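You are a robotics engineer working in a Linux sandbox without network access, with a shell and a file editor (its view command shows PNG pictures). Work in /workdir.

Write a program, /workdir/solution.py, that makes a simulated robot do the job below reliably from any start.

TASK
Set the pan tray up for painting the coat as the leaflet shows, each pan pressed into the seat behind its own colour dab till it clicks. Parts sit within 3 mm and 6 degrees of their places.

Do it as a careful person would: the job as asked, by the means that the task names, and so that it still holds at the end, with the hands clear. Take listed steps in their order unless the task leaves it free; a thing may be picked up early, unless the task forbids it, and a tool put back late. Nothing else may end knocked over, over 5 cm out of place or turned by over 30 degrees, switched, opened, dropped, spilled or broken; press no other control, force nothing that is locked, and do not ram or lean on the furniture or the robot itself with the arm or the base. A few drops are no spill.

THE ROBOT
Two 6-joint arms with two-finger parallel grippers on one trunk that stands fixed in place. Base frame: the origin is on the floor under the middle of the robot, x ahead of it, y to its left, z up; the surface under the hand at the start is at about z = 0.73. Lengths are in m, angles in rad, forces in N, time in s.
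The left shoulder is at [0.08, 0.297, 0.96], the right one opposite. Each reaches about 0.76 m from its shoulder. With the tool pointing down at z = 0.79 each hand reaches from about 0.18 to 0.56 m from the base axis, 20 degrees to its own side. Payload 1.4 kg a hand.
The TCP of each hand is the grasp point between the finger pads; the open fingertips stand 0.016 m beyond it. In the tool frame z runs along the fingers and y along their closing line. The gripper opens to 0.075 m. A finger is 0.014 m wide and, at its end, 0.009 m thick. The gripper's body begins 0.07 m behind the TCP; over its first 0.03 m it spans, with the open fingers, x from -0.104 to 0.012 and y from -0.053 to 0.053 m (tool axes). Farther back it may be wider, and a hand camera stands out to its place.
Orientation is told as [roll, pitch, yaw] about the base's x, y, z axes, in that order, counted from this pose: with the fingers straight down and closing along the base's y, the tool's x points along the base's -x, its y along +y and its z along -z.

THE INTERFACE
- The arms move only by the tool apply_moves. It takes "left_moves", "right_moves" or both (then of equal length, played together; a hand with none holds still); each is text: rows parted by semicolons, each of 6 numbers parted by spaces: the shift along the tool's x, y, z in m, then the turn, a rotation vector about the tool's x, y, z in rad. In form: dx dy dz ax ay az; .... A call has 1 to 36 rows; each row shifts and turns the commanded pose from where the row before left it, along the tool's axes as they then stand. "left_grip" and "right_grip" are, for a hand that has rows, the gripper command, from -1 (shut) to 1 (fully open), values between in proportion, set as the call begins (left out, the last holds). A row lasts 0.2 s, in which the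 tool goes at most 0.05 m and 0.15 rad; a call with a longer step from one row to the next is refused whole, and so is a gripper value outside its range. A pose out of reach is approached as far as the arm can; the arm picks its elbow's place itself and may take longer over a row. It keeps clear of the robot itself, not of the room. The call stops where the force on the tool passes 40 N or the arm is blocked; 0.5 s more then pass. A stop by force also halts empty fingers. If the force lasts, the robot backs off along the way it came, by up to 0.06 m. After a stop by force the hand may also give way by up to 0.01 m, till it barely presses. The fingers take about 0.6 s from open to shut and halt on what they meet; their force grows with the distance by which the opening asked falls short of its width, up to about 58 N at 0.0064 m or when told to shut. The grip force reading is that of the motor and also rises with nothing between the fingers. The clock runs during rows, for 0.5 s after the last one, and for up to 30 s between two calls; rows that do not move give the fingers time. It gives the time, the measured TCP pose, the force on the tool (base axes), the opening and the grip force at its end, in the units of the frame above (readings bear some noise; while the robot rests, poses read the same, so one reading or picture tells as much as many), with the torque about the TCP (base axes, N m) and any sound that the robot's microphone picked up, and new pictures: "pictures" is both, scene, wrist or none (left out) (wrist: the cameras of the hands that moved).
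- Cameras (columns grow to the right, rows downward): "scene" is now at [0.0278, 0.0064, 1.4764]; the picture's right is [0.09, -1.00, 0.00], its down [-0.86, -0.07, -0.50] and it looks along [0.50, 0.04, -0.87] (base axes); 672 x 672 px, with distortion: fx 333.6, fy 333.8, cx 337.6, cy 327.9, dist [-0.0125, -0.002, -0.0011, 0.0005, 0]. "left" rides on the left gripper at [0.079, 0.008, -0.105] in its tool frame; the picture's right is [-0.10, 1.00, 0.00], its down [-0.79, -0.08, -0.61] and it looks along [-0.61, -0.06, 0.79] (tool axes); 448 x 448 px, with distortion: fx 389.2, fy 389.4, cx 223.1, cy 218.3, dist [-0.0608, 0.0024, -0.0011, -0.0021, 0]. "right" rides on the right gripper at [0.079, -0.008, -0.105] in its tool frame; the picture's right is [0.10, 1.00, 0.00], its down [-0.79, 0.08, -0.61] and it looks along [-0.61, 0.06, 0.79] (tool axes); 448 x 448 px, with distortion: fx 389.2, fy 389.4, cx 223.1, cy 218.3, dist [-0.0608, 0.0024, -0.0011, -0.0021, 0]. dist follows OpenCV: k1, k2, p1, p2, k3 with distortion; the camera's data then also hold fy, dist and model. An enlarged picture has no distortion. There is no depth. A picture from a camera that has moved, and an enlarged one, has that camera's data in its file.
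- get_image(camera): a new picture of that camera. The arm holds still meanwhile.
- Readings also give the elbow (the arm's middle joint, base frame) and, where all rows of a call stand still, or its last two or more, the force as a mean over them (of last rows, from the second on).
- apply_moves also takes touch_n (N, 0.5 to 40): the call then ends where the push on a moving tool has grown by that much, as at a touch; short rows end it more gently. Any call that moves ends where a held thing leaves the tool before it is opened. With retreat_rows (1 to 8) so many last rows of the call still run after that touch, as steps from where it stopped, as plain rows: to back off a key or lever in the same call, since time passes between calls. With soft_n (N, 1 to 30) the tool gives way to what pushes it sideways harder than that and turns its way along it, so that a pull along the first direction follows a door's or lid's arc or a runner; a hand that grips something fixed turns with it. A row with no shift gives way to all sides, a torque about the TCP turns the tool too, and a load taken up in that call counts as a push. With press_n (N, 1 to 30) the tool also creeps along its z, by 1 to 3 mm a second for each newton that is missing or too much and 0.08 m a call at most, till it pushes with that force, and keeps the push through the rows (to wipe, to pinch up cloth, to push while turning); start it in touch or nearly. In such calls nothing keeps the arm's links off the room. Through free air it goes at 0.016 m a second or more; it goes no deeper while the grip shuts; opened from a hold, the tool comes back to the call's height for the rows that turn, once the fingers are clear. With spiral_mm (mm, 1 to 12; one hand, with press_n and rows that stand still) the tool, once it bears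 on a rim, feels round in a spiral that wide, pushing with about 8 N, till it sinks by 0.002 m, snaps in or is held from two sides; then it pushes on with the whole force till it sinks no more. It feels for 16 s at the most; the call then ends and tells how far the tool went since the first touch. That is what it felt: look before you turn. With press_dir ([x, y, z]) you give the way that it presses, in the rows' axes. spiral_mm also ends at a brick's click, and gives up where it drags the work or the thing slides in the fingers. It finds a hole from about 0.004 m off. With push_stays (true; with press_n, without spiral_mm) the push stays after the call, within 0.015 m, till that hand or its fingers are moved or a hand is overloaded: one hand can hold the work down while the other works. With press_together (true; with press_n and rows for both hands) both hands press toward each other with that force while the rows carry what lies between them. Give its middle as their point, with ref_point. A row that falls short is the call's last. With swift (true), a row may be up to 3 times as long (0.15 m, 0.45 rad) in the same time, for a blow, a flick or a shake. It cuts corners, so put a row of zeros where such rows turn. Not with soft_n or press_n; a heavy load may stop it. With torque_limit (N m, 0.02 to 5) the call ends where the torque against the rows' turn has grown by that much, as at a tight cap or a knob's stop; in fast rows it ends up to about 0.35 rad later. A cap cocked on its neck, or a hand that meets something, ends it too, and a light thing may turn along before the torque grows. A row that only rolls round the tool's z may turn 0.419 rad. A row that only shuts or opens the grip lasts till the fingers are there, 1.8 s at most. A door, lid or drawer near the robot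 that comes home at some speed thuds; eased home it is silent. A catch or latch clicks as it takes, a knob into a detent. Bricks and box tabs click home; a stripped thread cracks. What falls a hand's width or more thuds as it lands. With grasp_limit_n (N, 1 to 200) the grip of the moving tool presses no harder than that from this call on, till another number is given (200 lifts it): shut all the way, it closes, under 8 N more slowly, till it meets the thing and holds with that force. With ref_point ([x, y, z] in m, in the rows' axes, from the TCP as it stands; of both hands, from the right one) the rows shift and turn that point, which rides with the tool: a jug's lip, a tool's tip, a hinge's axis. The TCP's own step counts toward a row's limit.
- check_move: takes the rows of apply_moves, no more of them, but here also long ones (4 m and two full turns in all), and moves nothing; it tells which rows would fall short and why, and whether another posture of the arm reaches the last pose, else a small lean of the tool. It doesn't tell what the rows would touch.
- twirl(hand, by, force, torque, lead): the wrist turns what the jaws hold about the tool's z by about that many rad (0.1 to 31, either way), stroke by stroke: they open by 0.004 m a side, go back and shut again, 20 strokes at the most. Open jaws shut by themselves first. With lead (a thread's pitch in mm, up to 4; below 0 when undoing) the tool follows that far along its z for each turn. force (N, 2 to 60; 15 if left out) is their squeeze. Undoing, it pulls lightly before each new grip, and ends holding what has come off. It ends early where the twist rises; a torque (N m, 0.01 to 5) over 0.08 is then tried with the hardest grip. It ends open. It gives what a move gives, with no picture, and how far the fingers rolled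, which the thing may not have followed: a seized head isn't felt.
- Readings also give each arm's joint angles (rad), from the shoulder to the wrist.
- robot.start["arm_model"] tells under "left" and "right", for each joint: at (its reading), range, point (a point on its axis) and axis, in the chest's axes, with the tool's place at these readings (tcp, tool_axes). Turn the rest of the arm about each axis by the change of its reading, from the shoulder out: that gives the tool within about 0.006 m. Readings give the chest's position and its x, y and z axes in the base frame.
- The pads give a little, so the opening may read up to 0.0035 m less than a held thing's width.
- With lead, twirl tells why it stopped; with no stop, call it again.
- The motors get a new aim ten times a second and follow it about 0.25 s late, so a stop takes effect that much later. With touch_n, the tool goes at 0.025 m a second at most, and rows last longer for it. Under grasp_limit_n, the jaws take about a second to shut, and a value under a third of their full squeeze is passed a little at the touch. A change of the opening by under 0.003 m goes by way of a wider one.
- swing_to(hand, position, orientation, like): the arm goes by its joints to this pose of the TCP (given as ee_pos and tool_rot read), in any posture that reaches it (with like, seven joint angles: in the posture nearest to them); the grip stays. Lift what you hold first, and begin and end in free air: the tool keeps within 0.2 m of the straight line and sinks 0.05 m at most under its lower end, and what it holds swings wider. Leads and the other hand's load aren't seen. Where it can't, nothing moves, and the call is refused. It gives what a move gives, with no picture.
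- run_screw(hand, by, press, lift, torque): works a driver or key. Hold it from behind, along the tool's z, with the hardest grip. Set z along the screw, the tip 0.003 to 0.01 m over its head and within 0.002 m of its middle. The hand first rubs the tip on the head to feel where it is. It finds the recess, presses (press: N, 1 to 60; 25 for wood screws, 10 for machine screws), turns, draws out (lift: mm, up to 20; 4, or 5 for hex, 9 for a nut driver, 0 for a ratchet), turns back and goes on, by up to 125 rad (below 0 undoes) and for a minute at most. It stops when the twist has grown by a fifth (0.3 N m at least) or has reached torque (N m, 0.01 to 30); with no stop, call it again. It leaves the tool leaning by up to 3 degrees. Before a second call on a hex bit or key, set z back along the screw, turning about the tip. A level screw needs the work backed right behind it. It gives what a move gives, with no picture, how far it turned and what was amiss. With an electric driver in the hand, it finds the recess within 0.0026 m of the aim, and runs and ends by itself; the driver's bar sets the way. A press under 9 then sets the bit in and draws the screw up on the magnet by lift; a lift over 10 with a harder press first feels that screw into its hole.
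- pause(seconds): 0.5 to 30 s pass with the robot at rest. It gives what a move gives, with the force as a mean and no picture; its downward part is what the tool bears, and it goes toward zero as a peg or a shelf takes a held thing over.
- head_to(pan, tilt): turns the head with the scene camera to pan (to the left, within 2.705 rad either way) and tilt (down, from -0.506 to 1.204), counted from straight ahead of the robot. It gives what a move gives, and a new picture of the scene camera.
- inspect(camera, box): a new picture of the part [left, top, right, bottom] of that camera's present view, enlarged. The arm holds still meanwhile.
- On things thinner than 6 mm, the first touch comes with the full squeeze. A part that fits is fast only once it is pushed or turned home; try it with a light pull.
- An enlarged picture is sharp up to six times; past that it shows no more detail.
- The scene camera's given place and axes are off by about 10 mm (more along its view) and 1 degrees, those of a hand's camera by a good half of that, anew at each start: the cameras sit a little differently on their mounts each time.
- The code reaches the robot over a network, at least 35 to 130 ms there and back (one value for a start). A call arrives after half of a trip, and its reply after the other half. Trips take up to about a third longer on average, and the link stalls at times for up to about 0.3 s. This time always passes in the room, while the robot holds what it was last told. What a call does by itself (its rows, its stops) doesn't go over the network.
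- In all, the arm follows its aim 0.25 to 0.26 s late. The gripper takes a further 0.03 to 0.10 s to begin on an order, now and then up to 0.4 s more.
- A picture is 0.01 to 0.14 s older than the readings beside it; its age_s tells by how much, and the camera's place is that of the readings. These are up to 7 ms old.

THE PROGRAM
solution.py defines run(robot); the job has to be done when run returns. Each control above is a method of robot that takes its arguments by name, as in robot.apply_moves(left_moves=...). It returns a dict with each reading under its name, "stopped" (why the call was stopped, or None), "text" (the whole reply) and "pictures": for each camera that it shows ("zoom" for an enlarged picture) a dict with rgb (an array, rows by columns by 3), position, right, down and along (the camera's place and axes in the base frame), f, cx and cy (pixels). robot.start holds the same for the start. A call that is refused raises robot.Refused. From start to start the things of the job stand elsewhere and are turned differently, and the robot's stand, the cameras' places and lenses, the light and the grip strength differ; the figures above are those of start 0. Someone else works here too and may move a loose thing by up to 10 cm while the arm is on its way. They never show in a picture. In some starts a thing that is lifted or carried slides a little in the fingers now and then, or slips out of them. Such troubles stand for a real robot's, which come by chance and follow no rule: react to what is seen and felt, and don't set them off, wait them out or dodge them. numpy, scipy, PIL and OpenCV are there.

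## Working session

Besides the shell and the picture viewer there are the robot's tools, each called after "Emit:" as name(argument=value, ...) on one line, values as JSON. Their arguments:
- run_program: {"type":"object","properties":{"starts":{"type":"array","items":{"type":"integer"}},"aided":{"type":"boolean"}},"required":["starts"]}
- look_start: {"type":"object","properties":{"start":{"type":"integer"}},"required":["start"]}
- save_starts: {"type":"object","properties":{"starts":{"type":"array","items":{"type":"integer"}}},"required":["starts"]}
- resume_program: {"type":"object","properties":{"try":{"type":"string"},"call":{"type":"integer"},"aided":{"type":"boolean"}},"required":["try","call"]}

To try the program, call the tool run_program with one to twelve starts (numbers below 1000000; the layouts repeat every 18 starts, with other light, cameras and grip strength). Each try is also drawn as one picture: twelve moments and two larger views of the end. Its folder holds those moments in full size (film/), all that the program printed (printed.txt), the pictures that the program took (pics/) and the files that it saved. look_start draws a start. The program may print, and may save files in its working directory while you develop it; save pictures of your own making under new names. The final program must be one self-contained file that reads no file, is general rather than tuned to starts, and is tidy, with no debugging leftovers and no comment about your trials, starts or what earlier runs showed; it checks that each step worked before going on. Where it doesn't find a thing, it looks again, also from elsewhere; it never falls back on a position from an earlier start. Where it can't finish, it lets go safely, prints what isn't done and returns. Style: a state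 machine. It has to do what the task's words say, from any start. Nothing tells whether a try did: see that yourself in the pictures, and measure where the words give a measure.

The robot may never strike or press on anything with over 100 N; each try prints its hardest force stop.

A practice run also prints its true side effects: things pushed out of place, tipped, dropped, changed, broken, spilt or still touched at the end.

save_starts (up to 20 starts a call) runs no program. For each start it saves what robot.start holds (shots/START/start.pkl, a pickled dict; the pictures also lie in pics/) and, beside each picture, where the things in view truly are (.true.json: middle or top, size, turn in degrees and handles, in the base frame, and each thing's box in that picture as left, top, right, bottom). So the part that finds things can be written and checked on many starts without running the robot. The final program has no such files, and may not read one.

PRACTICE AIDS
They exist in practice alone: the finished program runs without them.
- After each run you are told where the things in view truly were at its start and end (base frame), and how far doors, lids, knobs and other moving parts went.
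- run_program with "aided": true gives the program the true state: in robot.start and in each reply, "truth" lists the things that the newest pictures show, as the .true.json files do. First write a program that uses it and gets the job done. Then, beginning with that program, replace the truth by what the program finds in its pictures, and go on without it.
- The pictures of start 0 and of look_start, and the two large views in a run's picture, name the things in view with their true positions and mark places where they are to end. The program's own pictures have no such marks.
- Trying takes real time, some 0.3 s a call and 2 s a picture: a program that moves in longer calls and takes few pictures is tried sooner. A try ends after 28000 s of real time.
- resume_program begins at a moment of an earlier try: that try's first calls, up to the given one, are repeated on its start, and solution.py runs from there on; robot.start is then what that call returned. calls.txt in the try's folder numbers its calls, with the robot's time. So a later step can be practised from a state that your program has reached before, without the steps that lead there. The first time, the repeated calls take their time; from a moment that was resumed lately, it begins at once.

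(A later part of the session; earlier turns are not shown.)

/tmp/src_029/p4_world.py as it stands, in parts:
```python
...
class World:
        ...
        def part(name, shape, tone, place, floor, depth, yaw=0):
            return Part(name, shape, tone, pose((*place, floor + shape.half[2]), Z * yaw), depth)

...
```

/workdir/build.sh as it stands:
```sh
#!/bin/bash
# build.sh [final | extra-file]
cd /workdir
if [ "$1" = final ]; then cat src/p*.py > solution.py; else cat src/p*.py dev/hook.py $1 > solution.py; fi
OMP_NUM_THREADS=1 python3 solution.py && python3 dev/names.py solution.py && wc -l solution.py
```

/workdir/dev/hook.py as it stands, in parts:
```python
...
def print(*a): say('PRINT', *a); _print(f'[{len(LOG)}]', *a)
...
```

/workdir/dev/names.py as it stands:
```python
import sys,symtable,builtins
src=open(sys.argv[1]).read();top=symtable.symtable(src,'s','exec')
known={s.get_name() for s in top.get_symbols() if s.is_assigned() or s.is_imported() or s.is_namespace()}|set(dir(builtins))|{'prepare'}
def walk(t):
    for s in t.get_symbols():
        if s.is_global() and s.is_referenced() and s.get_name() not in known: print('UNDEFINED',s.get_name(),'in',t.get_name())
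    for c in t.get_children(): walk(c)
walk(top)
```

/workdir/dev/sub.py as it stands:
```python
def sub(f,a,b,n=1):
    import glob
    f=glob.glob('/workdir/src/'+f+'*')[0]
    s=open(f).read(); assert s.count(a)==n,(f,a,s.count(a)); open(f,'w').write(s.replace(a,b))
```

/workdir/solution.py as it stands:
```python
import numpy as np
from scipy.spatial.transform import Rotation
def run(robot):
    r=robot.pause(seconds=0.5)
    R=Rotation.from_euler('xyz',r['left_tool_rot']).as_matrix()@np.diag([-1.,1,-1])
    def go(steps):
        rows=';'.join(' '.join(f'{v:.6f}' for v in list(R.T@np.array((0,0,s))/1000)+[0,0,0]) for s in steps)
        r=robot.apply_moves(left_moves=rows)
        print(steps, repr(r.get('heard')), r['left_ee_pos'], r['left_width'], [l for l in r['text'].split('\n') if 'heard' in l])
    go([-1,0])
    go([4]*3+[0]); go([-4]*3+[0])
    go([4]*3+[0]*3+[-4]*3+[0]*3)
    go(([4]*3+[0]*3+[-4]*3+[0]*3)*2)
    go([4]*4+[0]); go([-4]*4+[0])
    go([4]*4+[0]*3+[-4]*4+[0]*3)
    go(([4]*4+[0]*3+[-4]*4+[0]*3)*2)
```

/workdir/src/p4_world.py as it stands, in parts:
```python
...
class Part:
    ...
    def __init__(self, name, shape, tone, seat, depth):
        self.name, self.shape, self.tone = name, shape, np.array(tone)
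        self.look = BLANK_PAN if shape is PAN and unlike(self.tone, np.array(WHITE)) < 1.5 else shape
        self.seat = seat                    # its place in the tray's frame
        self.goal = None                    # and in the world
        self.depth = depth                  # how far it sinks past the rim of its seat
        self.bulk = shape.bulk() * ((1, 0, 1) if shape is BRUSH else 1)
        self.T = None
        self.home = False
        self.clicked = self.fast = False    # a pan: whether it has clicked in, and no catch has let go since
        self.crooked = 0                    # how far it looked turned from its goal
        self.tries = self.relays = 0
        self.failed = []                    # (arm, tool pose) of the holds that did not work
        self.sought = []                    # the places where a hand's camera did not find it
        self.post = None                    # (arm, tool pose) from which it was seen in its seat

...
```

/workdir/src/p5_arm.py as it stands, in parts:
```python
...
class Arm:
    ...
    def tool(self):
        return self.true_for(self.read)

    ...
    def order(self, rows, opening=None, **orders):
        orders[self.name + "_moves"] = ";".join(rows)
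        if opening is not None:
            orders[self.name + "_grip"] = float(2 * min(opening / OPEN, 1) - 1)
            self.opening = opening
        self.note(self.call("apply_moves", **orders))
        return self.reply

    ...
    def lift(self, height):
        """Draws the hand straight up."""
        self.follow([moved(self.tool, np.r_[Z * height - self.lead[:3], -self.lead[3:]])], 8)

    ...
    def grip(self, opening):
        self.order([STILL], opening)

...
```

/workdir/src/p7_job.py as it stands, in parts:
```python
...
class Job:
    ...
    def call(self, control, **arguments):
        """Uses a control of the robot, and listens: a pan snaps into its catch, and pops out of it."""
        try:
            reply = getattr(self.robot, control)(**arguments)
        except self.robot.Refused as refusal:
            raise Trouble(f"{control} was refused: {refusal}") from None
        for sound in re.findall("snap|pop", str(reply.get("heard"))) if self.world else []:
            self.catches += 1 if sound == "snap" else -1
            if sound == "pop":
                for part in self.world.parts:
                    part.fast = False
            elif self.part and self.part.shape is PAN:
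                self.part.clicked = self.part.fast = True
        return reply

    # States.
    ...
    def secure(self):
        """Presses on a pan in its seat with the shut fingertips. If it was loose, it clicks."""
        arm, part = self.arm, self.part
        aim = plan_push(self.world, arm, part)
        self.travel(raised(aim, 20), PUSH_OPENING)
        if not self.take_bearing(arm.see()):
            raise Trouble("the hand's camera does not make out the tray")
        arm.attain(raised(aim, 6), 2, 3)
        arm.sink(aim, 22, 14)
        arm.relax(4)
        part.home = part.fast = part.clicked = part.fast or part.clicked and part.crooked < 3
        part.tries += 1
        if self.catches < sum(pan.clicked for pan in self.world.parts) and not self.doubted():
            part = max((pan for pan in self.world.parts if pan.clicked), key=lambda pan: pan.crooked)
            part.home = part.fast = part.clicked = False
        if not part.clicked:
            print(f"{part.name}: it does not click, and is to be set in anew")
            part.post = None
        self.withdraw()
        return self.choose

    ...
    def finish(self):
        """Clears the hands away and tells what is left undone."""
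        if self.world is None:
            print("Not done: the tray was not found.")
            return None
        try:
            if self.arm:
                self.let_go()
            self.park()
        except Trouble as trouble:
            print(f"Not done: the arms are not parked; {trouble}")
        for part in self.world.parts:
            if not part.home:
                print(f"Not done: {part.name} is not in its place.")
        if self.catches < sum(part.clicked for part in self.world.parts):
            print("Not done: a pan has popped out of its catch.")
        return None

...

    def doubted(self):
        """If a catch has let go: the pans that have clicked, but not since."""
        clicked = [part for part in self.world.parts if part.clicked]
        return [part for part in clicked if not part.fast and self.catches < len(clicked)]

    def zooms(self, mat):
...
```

Emit:
resume_program(try="029_start132", call=36)

```text
start 132: the program ran to its end; ended at 117 s after 10 calls; force stops 0; side effects: pal white is still touched; picture: runs/033_start132/film.png
truly, at the start (base frame, m): steel dipper middle [0.327, -0.02, 0.753], turned 159.0 degrees; steel dipper middle [0.607, -0.123, 0.753], turned 18.0 degrees; mixing dish middle [0.309, -0.178, 0.745], turned 150.0 degrees; blue sable brush middle [0.376, -0.172, 0.751], turned 180.0 degrees; yellow sable brush middle [0.436, -0.172, 0.751], turned 180.0 degrees; olive green pan middle [0.37, 0.385, 0.745], turned -90.0 degrees; ultramarine blue pan middle [0.37, 0.327, 0.745], turned -90.0 degrees; lemon yellow pan middle [0.37, 0.269, 0.745], turned -90.0 degrees; crimson red pan middle [0.445, 0.385, 0.745], turned -90.0 degrees; chestnut orange pan middle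 [0.445, 0.327, 0.745], turned -90.0 degrees; rose pink pan middle [0.445, 0.269, 0.745], turned -90.0 degrees; white pan middle [0.52, 0.385, 0.745], turned -90.0 degrees; black pan middle [0.533, 0.34, 0.745], turned 92.0 degrees; violet pan middle [0.53, 0.255, 0.745], turned 43.0 degrees; umber brown pan middle [0.6, 0.365, 0.745], turned 120.0 degrees; pan tray work mat middle [0.49, 0.08, 0.742], turned -90.0 degrees
truly, at the end (base frame, m): steel dipper middle [0.327, -0.02, 0.753], turned 159.0 degrees; steel dipper middle [0.607, -0.123, 0.753], turned 18.0 degrees; mixing dish middle [0.309, -0.178, 0.745], turned 150.0 degrees; black brush rest middle [0.592, -0.235, 0.75], turned 50.0 degrees; blue sable brush middle [0.376, -0.172, 0.751], turned 180.0 degrees; yellow sable brush middle [0.436, -0.172, 0.751], turned 180.0 degrees; olive green pan middle [0.37, 0.385, 0.745], turned -90.0 degrees; ultramarine blue pan middle [0.37, 0.327, 0.745], turned -90.0 degrees; lemon yellow pan middle [0.37, 0.269, 0.745], turned -90.0 degrees; crimson red pan middle [0.445, 0.385, 0.745], turned -90.0 degrees; chestnut orange pan middle [0.445, 0.327, 0.745], turned -90.0 degrees; rose pink pan middle [0.445, 0.269, 0.745], turned -90.0 degrees; white pan middle [0.574, 0.186, 0.76], turned -89.0 degrees; black pan middle [0.533, 0.34, 0.745], turned 92.0 degrees; violet pan middle [0.53, 0.255, 0.745], turned 43.0 degrees; umber brown pan middle [0.6, 0.365, 0.745], turned 119.0 degrees
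[-1, 0] None [0.568, 0.1876, 0.7737] 0.0226 []
[4, 4, 4, 0] None [0.5684, 0.1878, 0.774] 0.0226 []
[-4, -4, -4, 0] None [0.5684, 0.1878, 0.7733] 0.0226 []
[4, 4, 4, 0, 0, 0, -4, -4, -4, 0, 0, 0] None [0.568, 0.1879, 0.7737] 0.0226 []
[4, 4, 4, 0, 0, 0, -4, -4, -4, 0, 0, 0, 4, 4, 4, 0, 0, 0, -4, -4, -4, 0, 0, 0] None [0.5689, 0.1874, 0.7735] 0.0226 []
[4, 4, 4, 4, 0] None [0.5683, 0.1876, 0.7743] 0.0226 []
[-4, -4, -4, -4, 0] None [0.5685, 0.1876, 0.7737] 0.0226 []
[4, 4, 4, 4, 0, 0, 0, -4, -4, -4, -4, 0, 0, 0] None [0.5686, 0.1876, 0.7736] 0.0226 []
[4, 4, 4, 4, 0, 0, 0, -4, -4, -4, -4, 0, 0, 0, 4, 4, 4, 4, 0, 0, 0, -4, -4, -4, -4, 0, 0, 0] None [0.5676, 0.1879, 0.7736] 0.0226 []
```

```bash
cd /workdir; cat > dev/x9.py <<'EOF'
def prepare(job):
    def rel(j):
        arm=j.arm; R=arm.read[:3,:3]
        def go(steps):
            rows=[' '.join(f'{v:.6f}' for v in list(R.T@np.array((0,0,s))/1000)+[0,0,0]) for s in steps]
            r=arm.order(rows)
            print(len(steps), repr(r.get('heard')), arm.read[2,3], arm.width, [l for l in r['text'].split('\n') if 'heard' in l])
        up,dn=[4]*5+[0]*2,[-4]*5+[0]*2
        go(up); go(dn); go(up+dn); go((up+dn)*2)
        arm.grip(30); arm.lift(40)
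        return None
    Job.release=rel
EOF
./build.sh dev/x9.py
```

```text
1988 solution.py
```

Emit:
run_program(starts=[7], aided=true)

```text
start 7: the program ran to its end; ended at 107 s after 39 calls; force stops 0; side effects: none; picture: runs/034_start7/film.png
truly, at the start (base frame, m): steel dipper middle [0.498, -0.336, 0.749], turned -67.0 degrees; steel dipper middle [0.493, -0.221, 0.753], turned 47.0 degrees; mixing dish middle [0.399, -0.184, 0.747], turned 64.0 degrees; black brush rest middle [0.294, -0.34, 0.746], turned 141.0 degrees; blue sable brush middle [0.276, -0.222, 0.751], turned 180.0 degrees; yellow sable brush middle [0.336, -0.222, 0.751], turned 180.0 degrees; olive green pan middle [0.27, 0.335, 0.745], turned -90.0 degrees; ultramarine blue pan middle [0.263, 0.288, 0.745], turned 127.0 degrees; lemon yellow pan middle [0.27, 0.219, 0.745], turned -90.0 degrees; crimson red pan middle [0.345, 0.335, 0.745], turned -90.0 degrees; chestnut orange pan middle [0.345, 0.277, 0.745], turned -90.0 degrees; rose pink pan middle [0.345, 0.219, 0.745], turned -90.0 degrees; white pan middle [0.42, 0.335, 0.745], turned -90.0 degrees; black pan middle [0.42, 0.277, 0.745], turned -90.0 degrees; violet pan middle [0.42, 0.219, 0.745], turned -90.0 degrees; umber brown pan middle [0.5, 0.353, 0.745], turned 51.0 degrees
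truly, at the end (base frame, m): steel dipper middle [0.498, -0.337, 0.749], turned -67.0 degrees; steel dipper middle [0.493, -0.221, 0.753], turned 47.0 degrees; mixing dish middle [0.399, -0.184, 0.747], turned 64.0 degrees; black brush rest middle [0.294, -0.341, 0.746], turned 141.0 degrees; blue sable brush middle [0.276, -0.222, 0.751], turned 180.0 degrees; yellow sable brush middle [0.336, -0.222, 0.751], turned 180.0 degrees; olive green pan middle [0.27, 0.335, 0.745], turned -90.0 degrees; ultramarine blue pan middle [0.263, 0.288, 0.745], turned 127.0 degrees; lemon yellow pan middle [0.27, 0.219, 0.745], turned -90.0 degrees; crimson red pan middle [0.345, 0.335, 0.745], turned -90.0 degrees; chestnut orange pan middle [0.345, 0.277, 0.745], turned -90.0 degrees; rose pink pan middle [0.345, 0.219, 0.745], turned -90.0 degrees; white pan middle [0.468, 0.138, 0.756], turned -90.0 degrees; black pan middle [0.42, 0.277, 0.745], turned -90.0 degrees; violet pan middle [0.42, 0.219, 0.745], turned -90.0 degrees; pan tray middle [0.4, 0.03, 0.755], turned -90.0 degrees
[34] 7 'pop' 781.1 22.700000000000003 ['heard: pop']
[35] 7 'snap' 772.3 22.700000000000003 ['heard: snap']
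[36] 14 None 772.3 22.700000000000003 []
[37] 28 None 772.3 22.700000000000003 []
real 172 cpu 59 calls 39 catches 1 pops 1
```

```bash
cd /workdir; cat > dev/x9.py <<'EOF'
def prepare(job):
    old=Job.release
    def rel(j):
        if j.part is not j.world.parts[1]: return old(j)
        arm=j.arm; R=arm.read[:3,:3]
        def go(steps):
            rows=[' '.join(f'{v:.6f}' for v in list(R.T@np.array(s)/1000)+[0,0,0]) for s in steps]
            r=arm.order(rows)
            print(len(steps), repr(r.get('heard')), arm.read[:3,3], arm.width, [l for l in r['text'].split('\n') if 'heard' in l])
        z=[(0,0,0)]
        go([(0,0,4)]*4+z*2+[(0,4,0)]*4+z*2+[(0,-4,0)]*4+z+[(0,0,4)]*3+z)
        print('set in again')
        Job.release=old
        j.part.clicked=j.part.fast=False
        n=[0]
        def ch(j):
            n[0]+=1
            if n[0]>1: return j.finish
            j.part=j.world.parts[0]; j.part.fast=False; print('pressing the neighbour'); return j.secure
        Job.choose=ch
        return j.line_up
    Job.release=rel
EOF
./build.sh dev/x9.py
```

```text
1998 solution.py
```

Emit:
run_program(starts=[7], aided=true)

```text
start 7: the program ran to its end; ended at 191 s after 104 calls; force stops 0; side effects: none; picture: runs/035_start7/film.png
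truly, at the start (base frame, m): steel dipper middle [0.498, -0.336, 0.749], turned -67.0 degrees; steel dipper middle [0.493, -0.221, 0.753], turned 47.0 degrees; mixing dish middle [0.399, -0.184, 0.747], turned 64.0 degrees; black brush rest middle [0.294, -0.34, 0.746], turned 141.0 degrees; blue sable brush middle [0.276, -0.222, 0.751], turned 180.0 degrees; yellow sable brush middle [0.336, -0.222, 0.751], turned 180.0 degrees; olive green pan middle [0.27, 0.335, 0.745], turned -90.0 degrees; ultramarine blue pan middle [0.263, 0.288, 0.745], turned 127.0 degrees; lemon yellow pan middle [0.27, 0.219, 0.745], turned -90.0 degrees; crimson red pan middle [0.345, 0.335, 0.745], turned -90.0 degrees; chestnut orange pan middle [0.345, 0.277, 0.745], turned -90.0 degrees; rose pink pan middle [0.345, 0.219, 0.745], turned -90.0 degrees; white pan middle [0.42, 0.335, 0.745], turned -90.0 degrees; black pan middle [0.42, 0.277, 0.745], turned -90.0 degrees; violet pan middle [0.42, 0.219, 0.745], turned -90.0 degrees; umber brown pan middle [0.5, 0.353, 0.745], turned 51.0 degrees
truly, at the end (base frame, m): steel dipper middle [0.498, -0.337, 0.749], turned -67.0 degrees; steel dipper middle [0.493, -0.221, 0.753], turned 47.0 degrees; mixing dish middle [0.399, -0.184, 0.747], turned 64.0 degrees; black brush rest middle [0.294, -0.341, 0.746], turned 141.0 degrees; blue sable brush middle [0.276, -0.222, 0.751], turned 180.0 degrees; yellow sable brush middle [0.336, -0.222, 0.751], turned 180.0 degrees; olive green pan middle [0.27, 0.335, 0.745], turned -90.0 degrees; ultramarine blue pan middle [0.263, 0.288, 0.745], turned 127.0 degrees; lemon yellow pan middle [0.468, 0.101, 0.756], turned -90.0 degrees; crimson red pan middle [0.345, 0.335, 0.745],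 turned -90.0 degrees; chestnut orange pan middle [0.345, 0.277, 0.745], turned -90.0 degrees; rose pink pan middle [0.345, 0.219, 0.745], turned -90.0 degrees; white pan middle [0.468, 0.138, 0.756], turned -90.0 degrees; black pan middle [0.42, 0.277, 0.745], turned -90.0 degrees; violet pan middle [0.42, 0.219, 0.745], turned -90.0 degrees; umber brown pan middle [0.5, 0.353, 0.745], turned 51.0 degrees
[58] 21 'pop' [463.   95.5 786.2] 32.7 ['heard: pop']
[58] set in again
[85] pressing the neighbour
[104] Not done: pan 3 of the back row is not in its place.
[104] Not done: pan 4 of the back row is not in its place.
[104] Not done: pan 5 of the back row is not in its place.
[104] Not done: pan 1 of the front row is not in its place.
[104] Not done: pan 2 of the front row is not in its place.
[104] Not done: pan 3 of the front row is not in its place.
[104] Not done: pan 4 of the front row is not in its place.
[104] Not done: pan 5 of the front row is not in its place.
[104] Not done: back dipper is not in its place.
[104] Not done: front dipper is not in its place.
[104] Not done: mixing dish is not in its place.
[104] Not done: brush rest is not in its place.
[104] Not done: blue brush is not in its place.
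[104] Not done: yellow brush is not in its place.
real 265 cpu 74 calls 104 catches 2 pops 1
```

```bash
cd /workdir; grep -E "heard|PRINT|secure|==" runs/035_start7/trace.txt | grep -v "Not done" | cut -c1-170
```

```text
[12 t61.2] == pan 1 of the back row at [408. 334. 745.] tilt 0: left c2.8 w24/38 lean 0,0 slack 49,34 
[31 t89.9]   MOVE {} F [0.6, -0.2, -2.0] w 0.0228  heard: snap
[34 t93.2] == pan 2 of the back row at [258. 218. 745.] tilt 0: left c3.4 w34/48 lean 0,0 slack 28,35 
[57 t126.8]   MOVE {} F [0.2, 1.4, 1.8] w 0.0327  heard: snap
[58 t131.6]   MOVE {} F [0.0, 0.6, 0.1] w 0.0327  heard: pop
[58 t131.6] PRINT 21 'pop' [463.   95.5 786.2] 32.7 ['heard: pop']
[58 t131.6] PRINT set in again
[83 t163.3]   MOVE {} F [0.2, -0.4, 1.9] w 0.0032  heard: snap
[85 t166.3]   secure pan 2 of the back row catches 2 clicked 2
[85 t166.3] PRINT pressing the neighbour
[103 t186.1]   secure pan 1 of the back row catches 2 clicked 2
```

```bash
cd /workdir/dev; python3 - <<'EOF'
from sub import sub
sub('p7','''        for sound in re.findall("snap|pop", str(reply.get("heard"))) if self.world else []:
            self.catches += 1 if sound == "snap" else -1
            if sound == "pop":
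                for part in self.world.parts:
                    part.fast = False
            elif self.part and self.part.shape is PAN:
                self.part.clicked = self.part.fast = True
        return reply
''','''        for sound in re.findall("snap|pop", str(reply.get("heard"))) if self.arm else []:
            if sound == "pop":
                self.catches -= 1
                for part in self.world.parts:
                    part.fast = False
                    part.jarred |= norm(part.goal[:2, 3] - self.arm.tool[:2, 3]) < 55
                continue
            if self.part and self.part.shape is PAN:
                self.part.clicked, self.part.fast, self.part.jarred = True, True, False
            self.catches = min(self.catches + 1, len(self.clicked()))
        return reply
''')
sub('p7','''        part.home = part.fast = part.clicked = part.fast or part.clicked and part.crooked < 3
        part.tries += 1
        if self.catches < sum(pan.clicked for pan in self.world.parts) and not self.doubted():
            part = max((pan for pan in self.world.parts if pan.clicked), key=lambda pan: pan.crooked)
''','''        part.home = part.fast = part.clicked = part.fast or part.clicked and part.crooked < 3
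        part.jarred = False
        part.tries += 1
        if self.catches < len(self.clicked()) and not self.doubted():
            part = max(self.clicked(), key=lambda pan: pan.crooked)
''')
sub('p7','''        if self.catches < sum(part.clicked for part in self.world.parts):
''','''        if self.catches < len(self.clicked()):
''')
sub('p7','''    def doubted(self):
        """If a catch has let go: the pans that have clicked, but not since."""
        clicked = [part for part in self.world.parts if part.clicked]
        return [part for part in clicked if not part.fast and self.catches < len(clicked)]
''','''    def clicked(self):
        return [part for part in self.world.parts if part.clicked]

    def doubted(self):
        """The pans that may be loose: those by the hand at a pop, and any other while a catch is still open."""
        return [part for part in self.clicked() if part.jarred or not part.fast and self.catches < len(self.clicked())]
''')
sub('p4','''        self.crooked = 0 ''','''        self.jarred = False                 # whether a catch has let go with the hand close by
        self.crooked = 0 ''')
EOF
cd ..; ./build.sh; cat src/p1*.py
```

```text
1983 solution.py
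"""Sets the pan tray up as its leaflet shows.

The scene camera finds the tray and the parts, a planner picks a hand and a hold for each part
(by way of a free spot on the mat where one hold will not do), and the hand's camera steers the
grasp and the insertion. Lengths are in mm and angles in degrees; a pose is a 4 x 4 matrix.
"""
import copy
import functools
import itertools
import re

import cv2
import numpy as np
from scipy.optimize import linear_sum_assignment
from scipy.spatial import ConvexHull
from scipy.spatial.distance import cdist
from scipy.spatial.transform import Rotation

# ---------------------------------------------------------------------------------- geometry

X, Y, Z = np.eye(3)
norm = np.linalg.norm


def pose(place=(0, 0, 0), turn=(0, 0, 0)):
    """The pose at a place, turned by a rotation vector or matrix."""
    T = np.eye(4)
    T[:3, 3] = place
    T[:3, :3] = turn if np.ndim(turn) == 2 else Rotation.from_rotvec(turn, degrees=True).as_matrix()
    return T


def spin(axis, angle):
    return pose(turn=axis * angle)


def inv(T):
    return np.linalg.inv(T)


def apply(T, points):
    """Points carried by a pose, or by each of a stack of poses."""
    return points @ np.swapaxes(T[..., :3, :3], -1, -2) + T[..., None, :3, 3]


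def gap(A, B):
    """Shift and rotation vector, in the outer frame's axes, that take pose A to pose B."""
    turn = Rotation.from_matrix(B[:3, :3] @ A[:3, :3].T).as_rotvec(degrees=True)
    return np.r_[B[:3, 3] - A[:3, 3], turn]


def moved(T, by):
    """A pose, or each of a stack, after such a shift and turn."""
    T = T.copy()
    turns = Rotation.from_rotvec(by[..., 3:].reshape(-1, 3), degrees=True).as_matrix()
    T[..., :3, :3] = turns.reshape(by.shape[:-1] + (3, 3)) @ T[..., :3, :3]
    T[..., :3, 3] += by[..., :3]
    return T


def raised(T, height):
    return pose(Z * height) @ T


def tilt(T):
    return np.degrees(np.arccos(np.clip(T[..., 2, 2], -1, 1)))


def corners(low, high):
    return np.array(list(itertools.product(*zip(low, high))), float)


def circle(centre, radius, count):
    angle = np.arange(count) * 2 * np.pi / count
    return np.add(centre, radius * np.c_[np.cos(angle), np.sin(angle), 0 * angle])


def hull(points):
    """The planes of the convex solid round some points, repeated to a fixed count."""
    planes = np.unique(ConvexHull(points).equations.round(6), axis=0)
    return np.resize(planes, (20, 4))


def hidden(points, eye, solids, swell):
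    """Which points lie behind one of the convex solids, swollen by so much, as seen from the eye."""
    if not len(solids):
        return np.zeros(len(points), bool)
    solids = np.asarray(solids)
    start = np.einsum("pi,sji->psj", points, solids[..., :3]) + solids[..., 3] - swell
    end = solids[..., :3] @ eye + solids[..., 3] - swell
    cross = start / np.where(start == end, 1e-9, start - end)
    enter = np.where(start >= end, cross, 0).max(2)
    leave = np.where(start < end, cross, 1).min(2)
    return (np.maximum(enter, 0) < np.minimum(leave, 1)).any(1)


class Shape:
    """What a camera can make out of a thing: its edges, its tinted faces and what it hides."""

    def __init__(self, half=(0, 0, 0), step=2.0):
        self.half = np.array(half, float)
        self.step = step
        self.edges = np.zeros((0, 10))      # point, tangent, side from which alone it shows, rounding
        self.lathe = np.zeros((0, 3))       # station on the axis, radius, slope
        self.axis = Z
        self.solids = []
        self.skin = np.zeros((0, 3))        # where its colour shows
        self.round = False
        self.same = [pose()]                # turns that leave it looking the same
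        self.stances = [pose()]             # the ways in which it can lie, the right one first

    def bulk(self):
        """Points all over the outside of the shape."""
        grid = np.array(list(itertools.product(*(np.linspace(-1, 1, int(h / 2.5) + 2) for h in self.half))))
        grid = grid[abs(grid).max(1) == 1]
        if self.round:
            grid[:, :2] *= (abs(grid[:, :2]).max(1) / (norm(grid[:, :2], axis=1) + 1e-9))[:, None]
        return grid * self.half

    def path(self, points, facing=(0, 0, 0), rounding=0):
        points = np.array(points, float)
            count = max(1, int(norm(b - a) / self.step))
            part = (np.arange(count) + 1.0)[:, None] / (count + 1)
            rest = np.tile(np.r_[(b - a) / norm(b - a), facing, rounding], (count, 1))
            self.edges = np.r_[self.edges, np.c_[a + part * (b - a), rest]]

    def frame(self, centre, half_x, half_y, facing=0, rounding=0):
        """A level rectangle; facing 1 or -1 shows each side from outside or inside only."""
        for out, along in ((X * half_x, Y * half_y), (Y * half_y, X * half_x)):
            for side in (1, -1):
                middle = np.add(centre, side * out)
                self.path([middle - along, middle + along], facing * side * out / norm(out), rounding)

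    def slab(self, centre, half_y, profile, pieces):
        """A plate from the right half of its outline in x and z, and that of its convex pieces."""
        def faces(points):
            return [np.insert(np.array(points, float), 1, side * half_y, axis=1) + centre for side in (-1, 1)]
        outline = faces(profile + [(-x, z) for x, z in profile[::-1]] + profile[:1])
        for points in outline + list(np.stack(outline, 1)[:-1]):
            self.path(points)
        for piece in pieces:
            right, left = (np.concatenate(faces([(side * x, z) for x, z in piece])) for side in (1, -1))
            self.solids += [hull(np.r_[right, left])] if min(piece)[0] == 0 else [hull(right), hull(left)]

    def ring(self, centre, radius, facing=0):
        out = circle((0, 0, 0), 1, int(2 * np.pi * radius / self.step))
        self.edges = np.r_[self.edges, np.c_[centre + radius * out, np.cross(Z, out), facing * out, np.zeros(len(out))]]

    def turned(self, axis, profile):
        """The outline of a round body from its profile of (station, radius)."""
        self.axis = axis
        for a, b in zip(np.array(profile, float), profile[1:]):
            count = max(1, int((b[0] - a[0]) / self.step))
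            part = (np.arange(count) + 1.0)[:, None] / (count + 1)
            slope = np.full(count, (b[1] - a[1]) / (b[0] - a[0]))
            self.lathe = np.r_[self.lathe, np.c_[a + part * (b - a), slope]]

    def sunk(self, depth):
        """The same shape with its foot hidden in a seat."""
        shape = copy.copy(self)
        shape.edges = self.edges[self.edges[:, 2] > depth - self.half[2]]
        return shape

    def holding(self, things):
        """The same shape, partly hidden by things that are set into it, as (pose, shape)."""
        shape = copy.copy(self)
        shape.solids = self.solids + [planes @ inv(T) - (0, 0, 0, 1.2) for T, thing in things for planes in thing.solids]
        return shape

    def seen_from(self, eye):
        """Points and tangents of the edges that show from an eye in the shape's own frame."""
        edges = self.edges.copy()
        sight = eye - edges[:, :3]
        facing = (sight * edges[:, 6:9]).sum(1) / norm(sight, axis=1)
        up = np.cross(edges[:, 3:6], sight)
        edges[:, :3] += up * (edges[:, 9] * np.sign(up[:, 2]) / (norm(up, axis=1) + 1e-9))[:, None]
        edges = edges[(facing > 0.1) | ~edges[:, 6:9].any(1)]
        found = [edges[~hidden(edges[:, :3], eye, self.solids, -0.2), :6]]
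        across = eye - self.axis * (eye @ self.axis)
        station, radius, slope = self.lathe.T[:, :, None]
        cos = (radius + slope * (eye @ self.axis - station)) / (norm(across) + 1e-9)
        across /= norm(across) + 1e-9
        for side in (1, -1):
            out = cos * across + side * np.sqrt(abs(1 - cos ** 2)) * np.cross(self.axis, across)
            tangent = (self.axis + slope * out) / np.hypot(1, slope)
            found.append(np.c_[station * self.axis + radius * out, tangent][abs(cos[:, 0]) < 0.9])
        found = np.concatenate(found)
        return found[:, :3], found[:, 3:]


class Cup(Shape):
    """A round vessel with a rounded lip."""

    def __init__(self, radius, height, wall, floor, lip):
        super().__init__((radius, radius, height / 2))
        self.wall, self.floor = wall, floor - height / 2
        self.lip = lip                      # the radius and height of the lip's core
        self.round = True
        self.ring(Z * (0.7 - height / 2), radius - 0.3)
        self.turned(Z, [(-height / 2, radius), (height / 2, radius)])
        self.solids = [hull(np.r_[circle(Z * height / 2, radius, 18), circle(Z * (0.7 - height / 2), radius - 0.3, 18)])]
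        self.skin = circle((0, 0, 0), radius * 0.7, 12)
        self.same = [spin(Z, yaw) for yaw in range(0, 360, 15)]
        self.stances += [spin(X, 90), spin(X, 180)]

    def seen_from(self, eye):
        radius, _, top = self.half
        out = circle((0, 0, 0), 1, int(2 * np.pi * radius / self.step))
        along = np.cross(Z, out)
        lip = out * self.lip[0] + Z * self.lip[1]
        grazing = np.cross(along, eye - lip)
        grazing /= norm(grazing, axis=1)[:, None]
        found = [np.hstack(super().seen_from(eye))]
        for normals in (grazing, -grazing):
            clear = (normals[:, 2] > -0.3) & ((eye[2] > top) | (out @ eye > radius))
            found.append(np.c_[lip + normals * self.wall / 2, along][clear])
        if eye[2] > top:
            floor = out * (radius - self.wall) + Z * self.floor
            mouth = floor + (eye - floor) * (top - self.floor) / (eye[2] - self.floor)
            found.append(np.c_[floor, along][norm(mouth[:, :2], axis=1) < radius - self.wall - 0.5])
        return np.hsplit(np.concatenate(found), 2)
```

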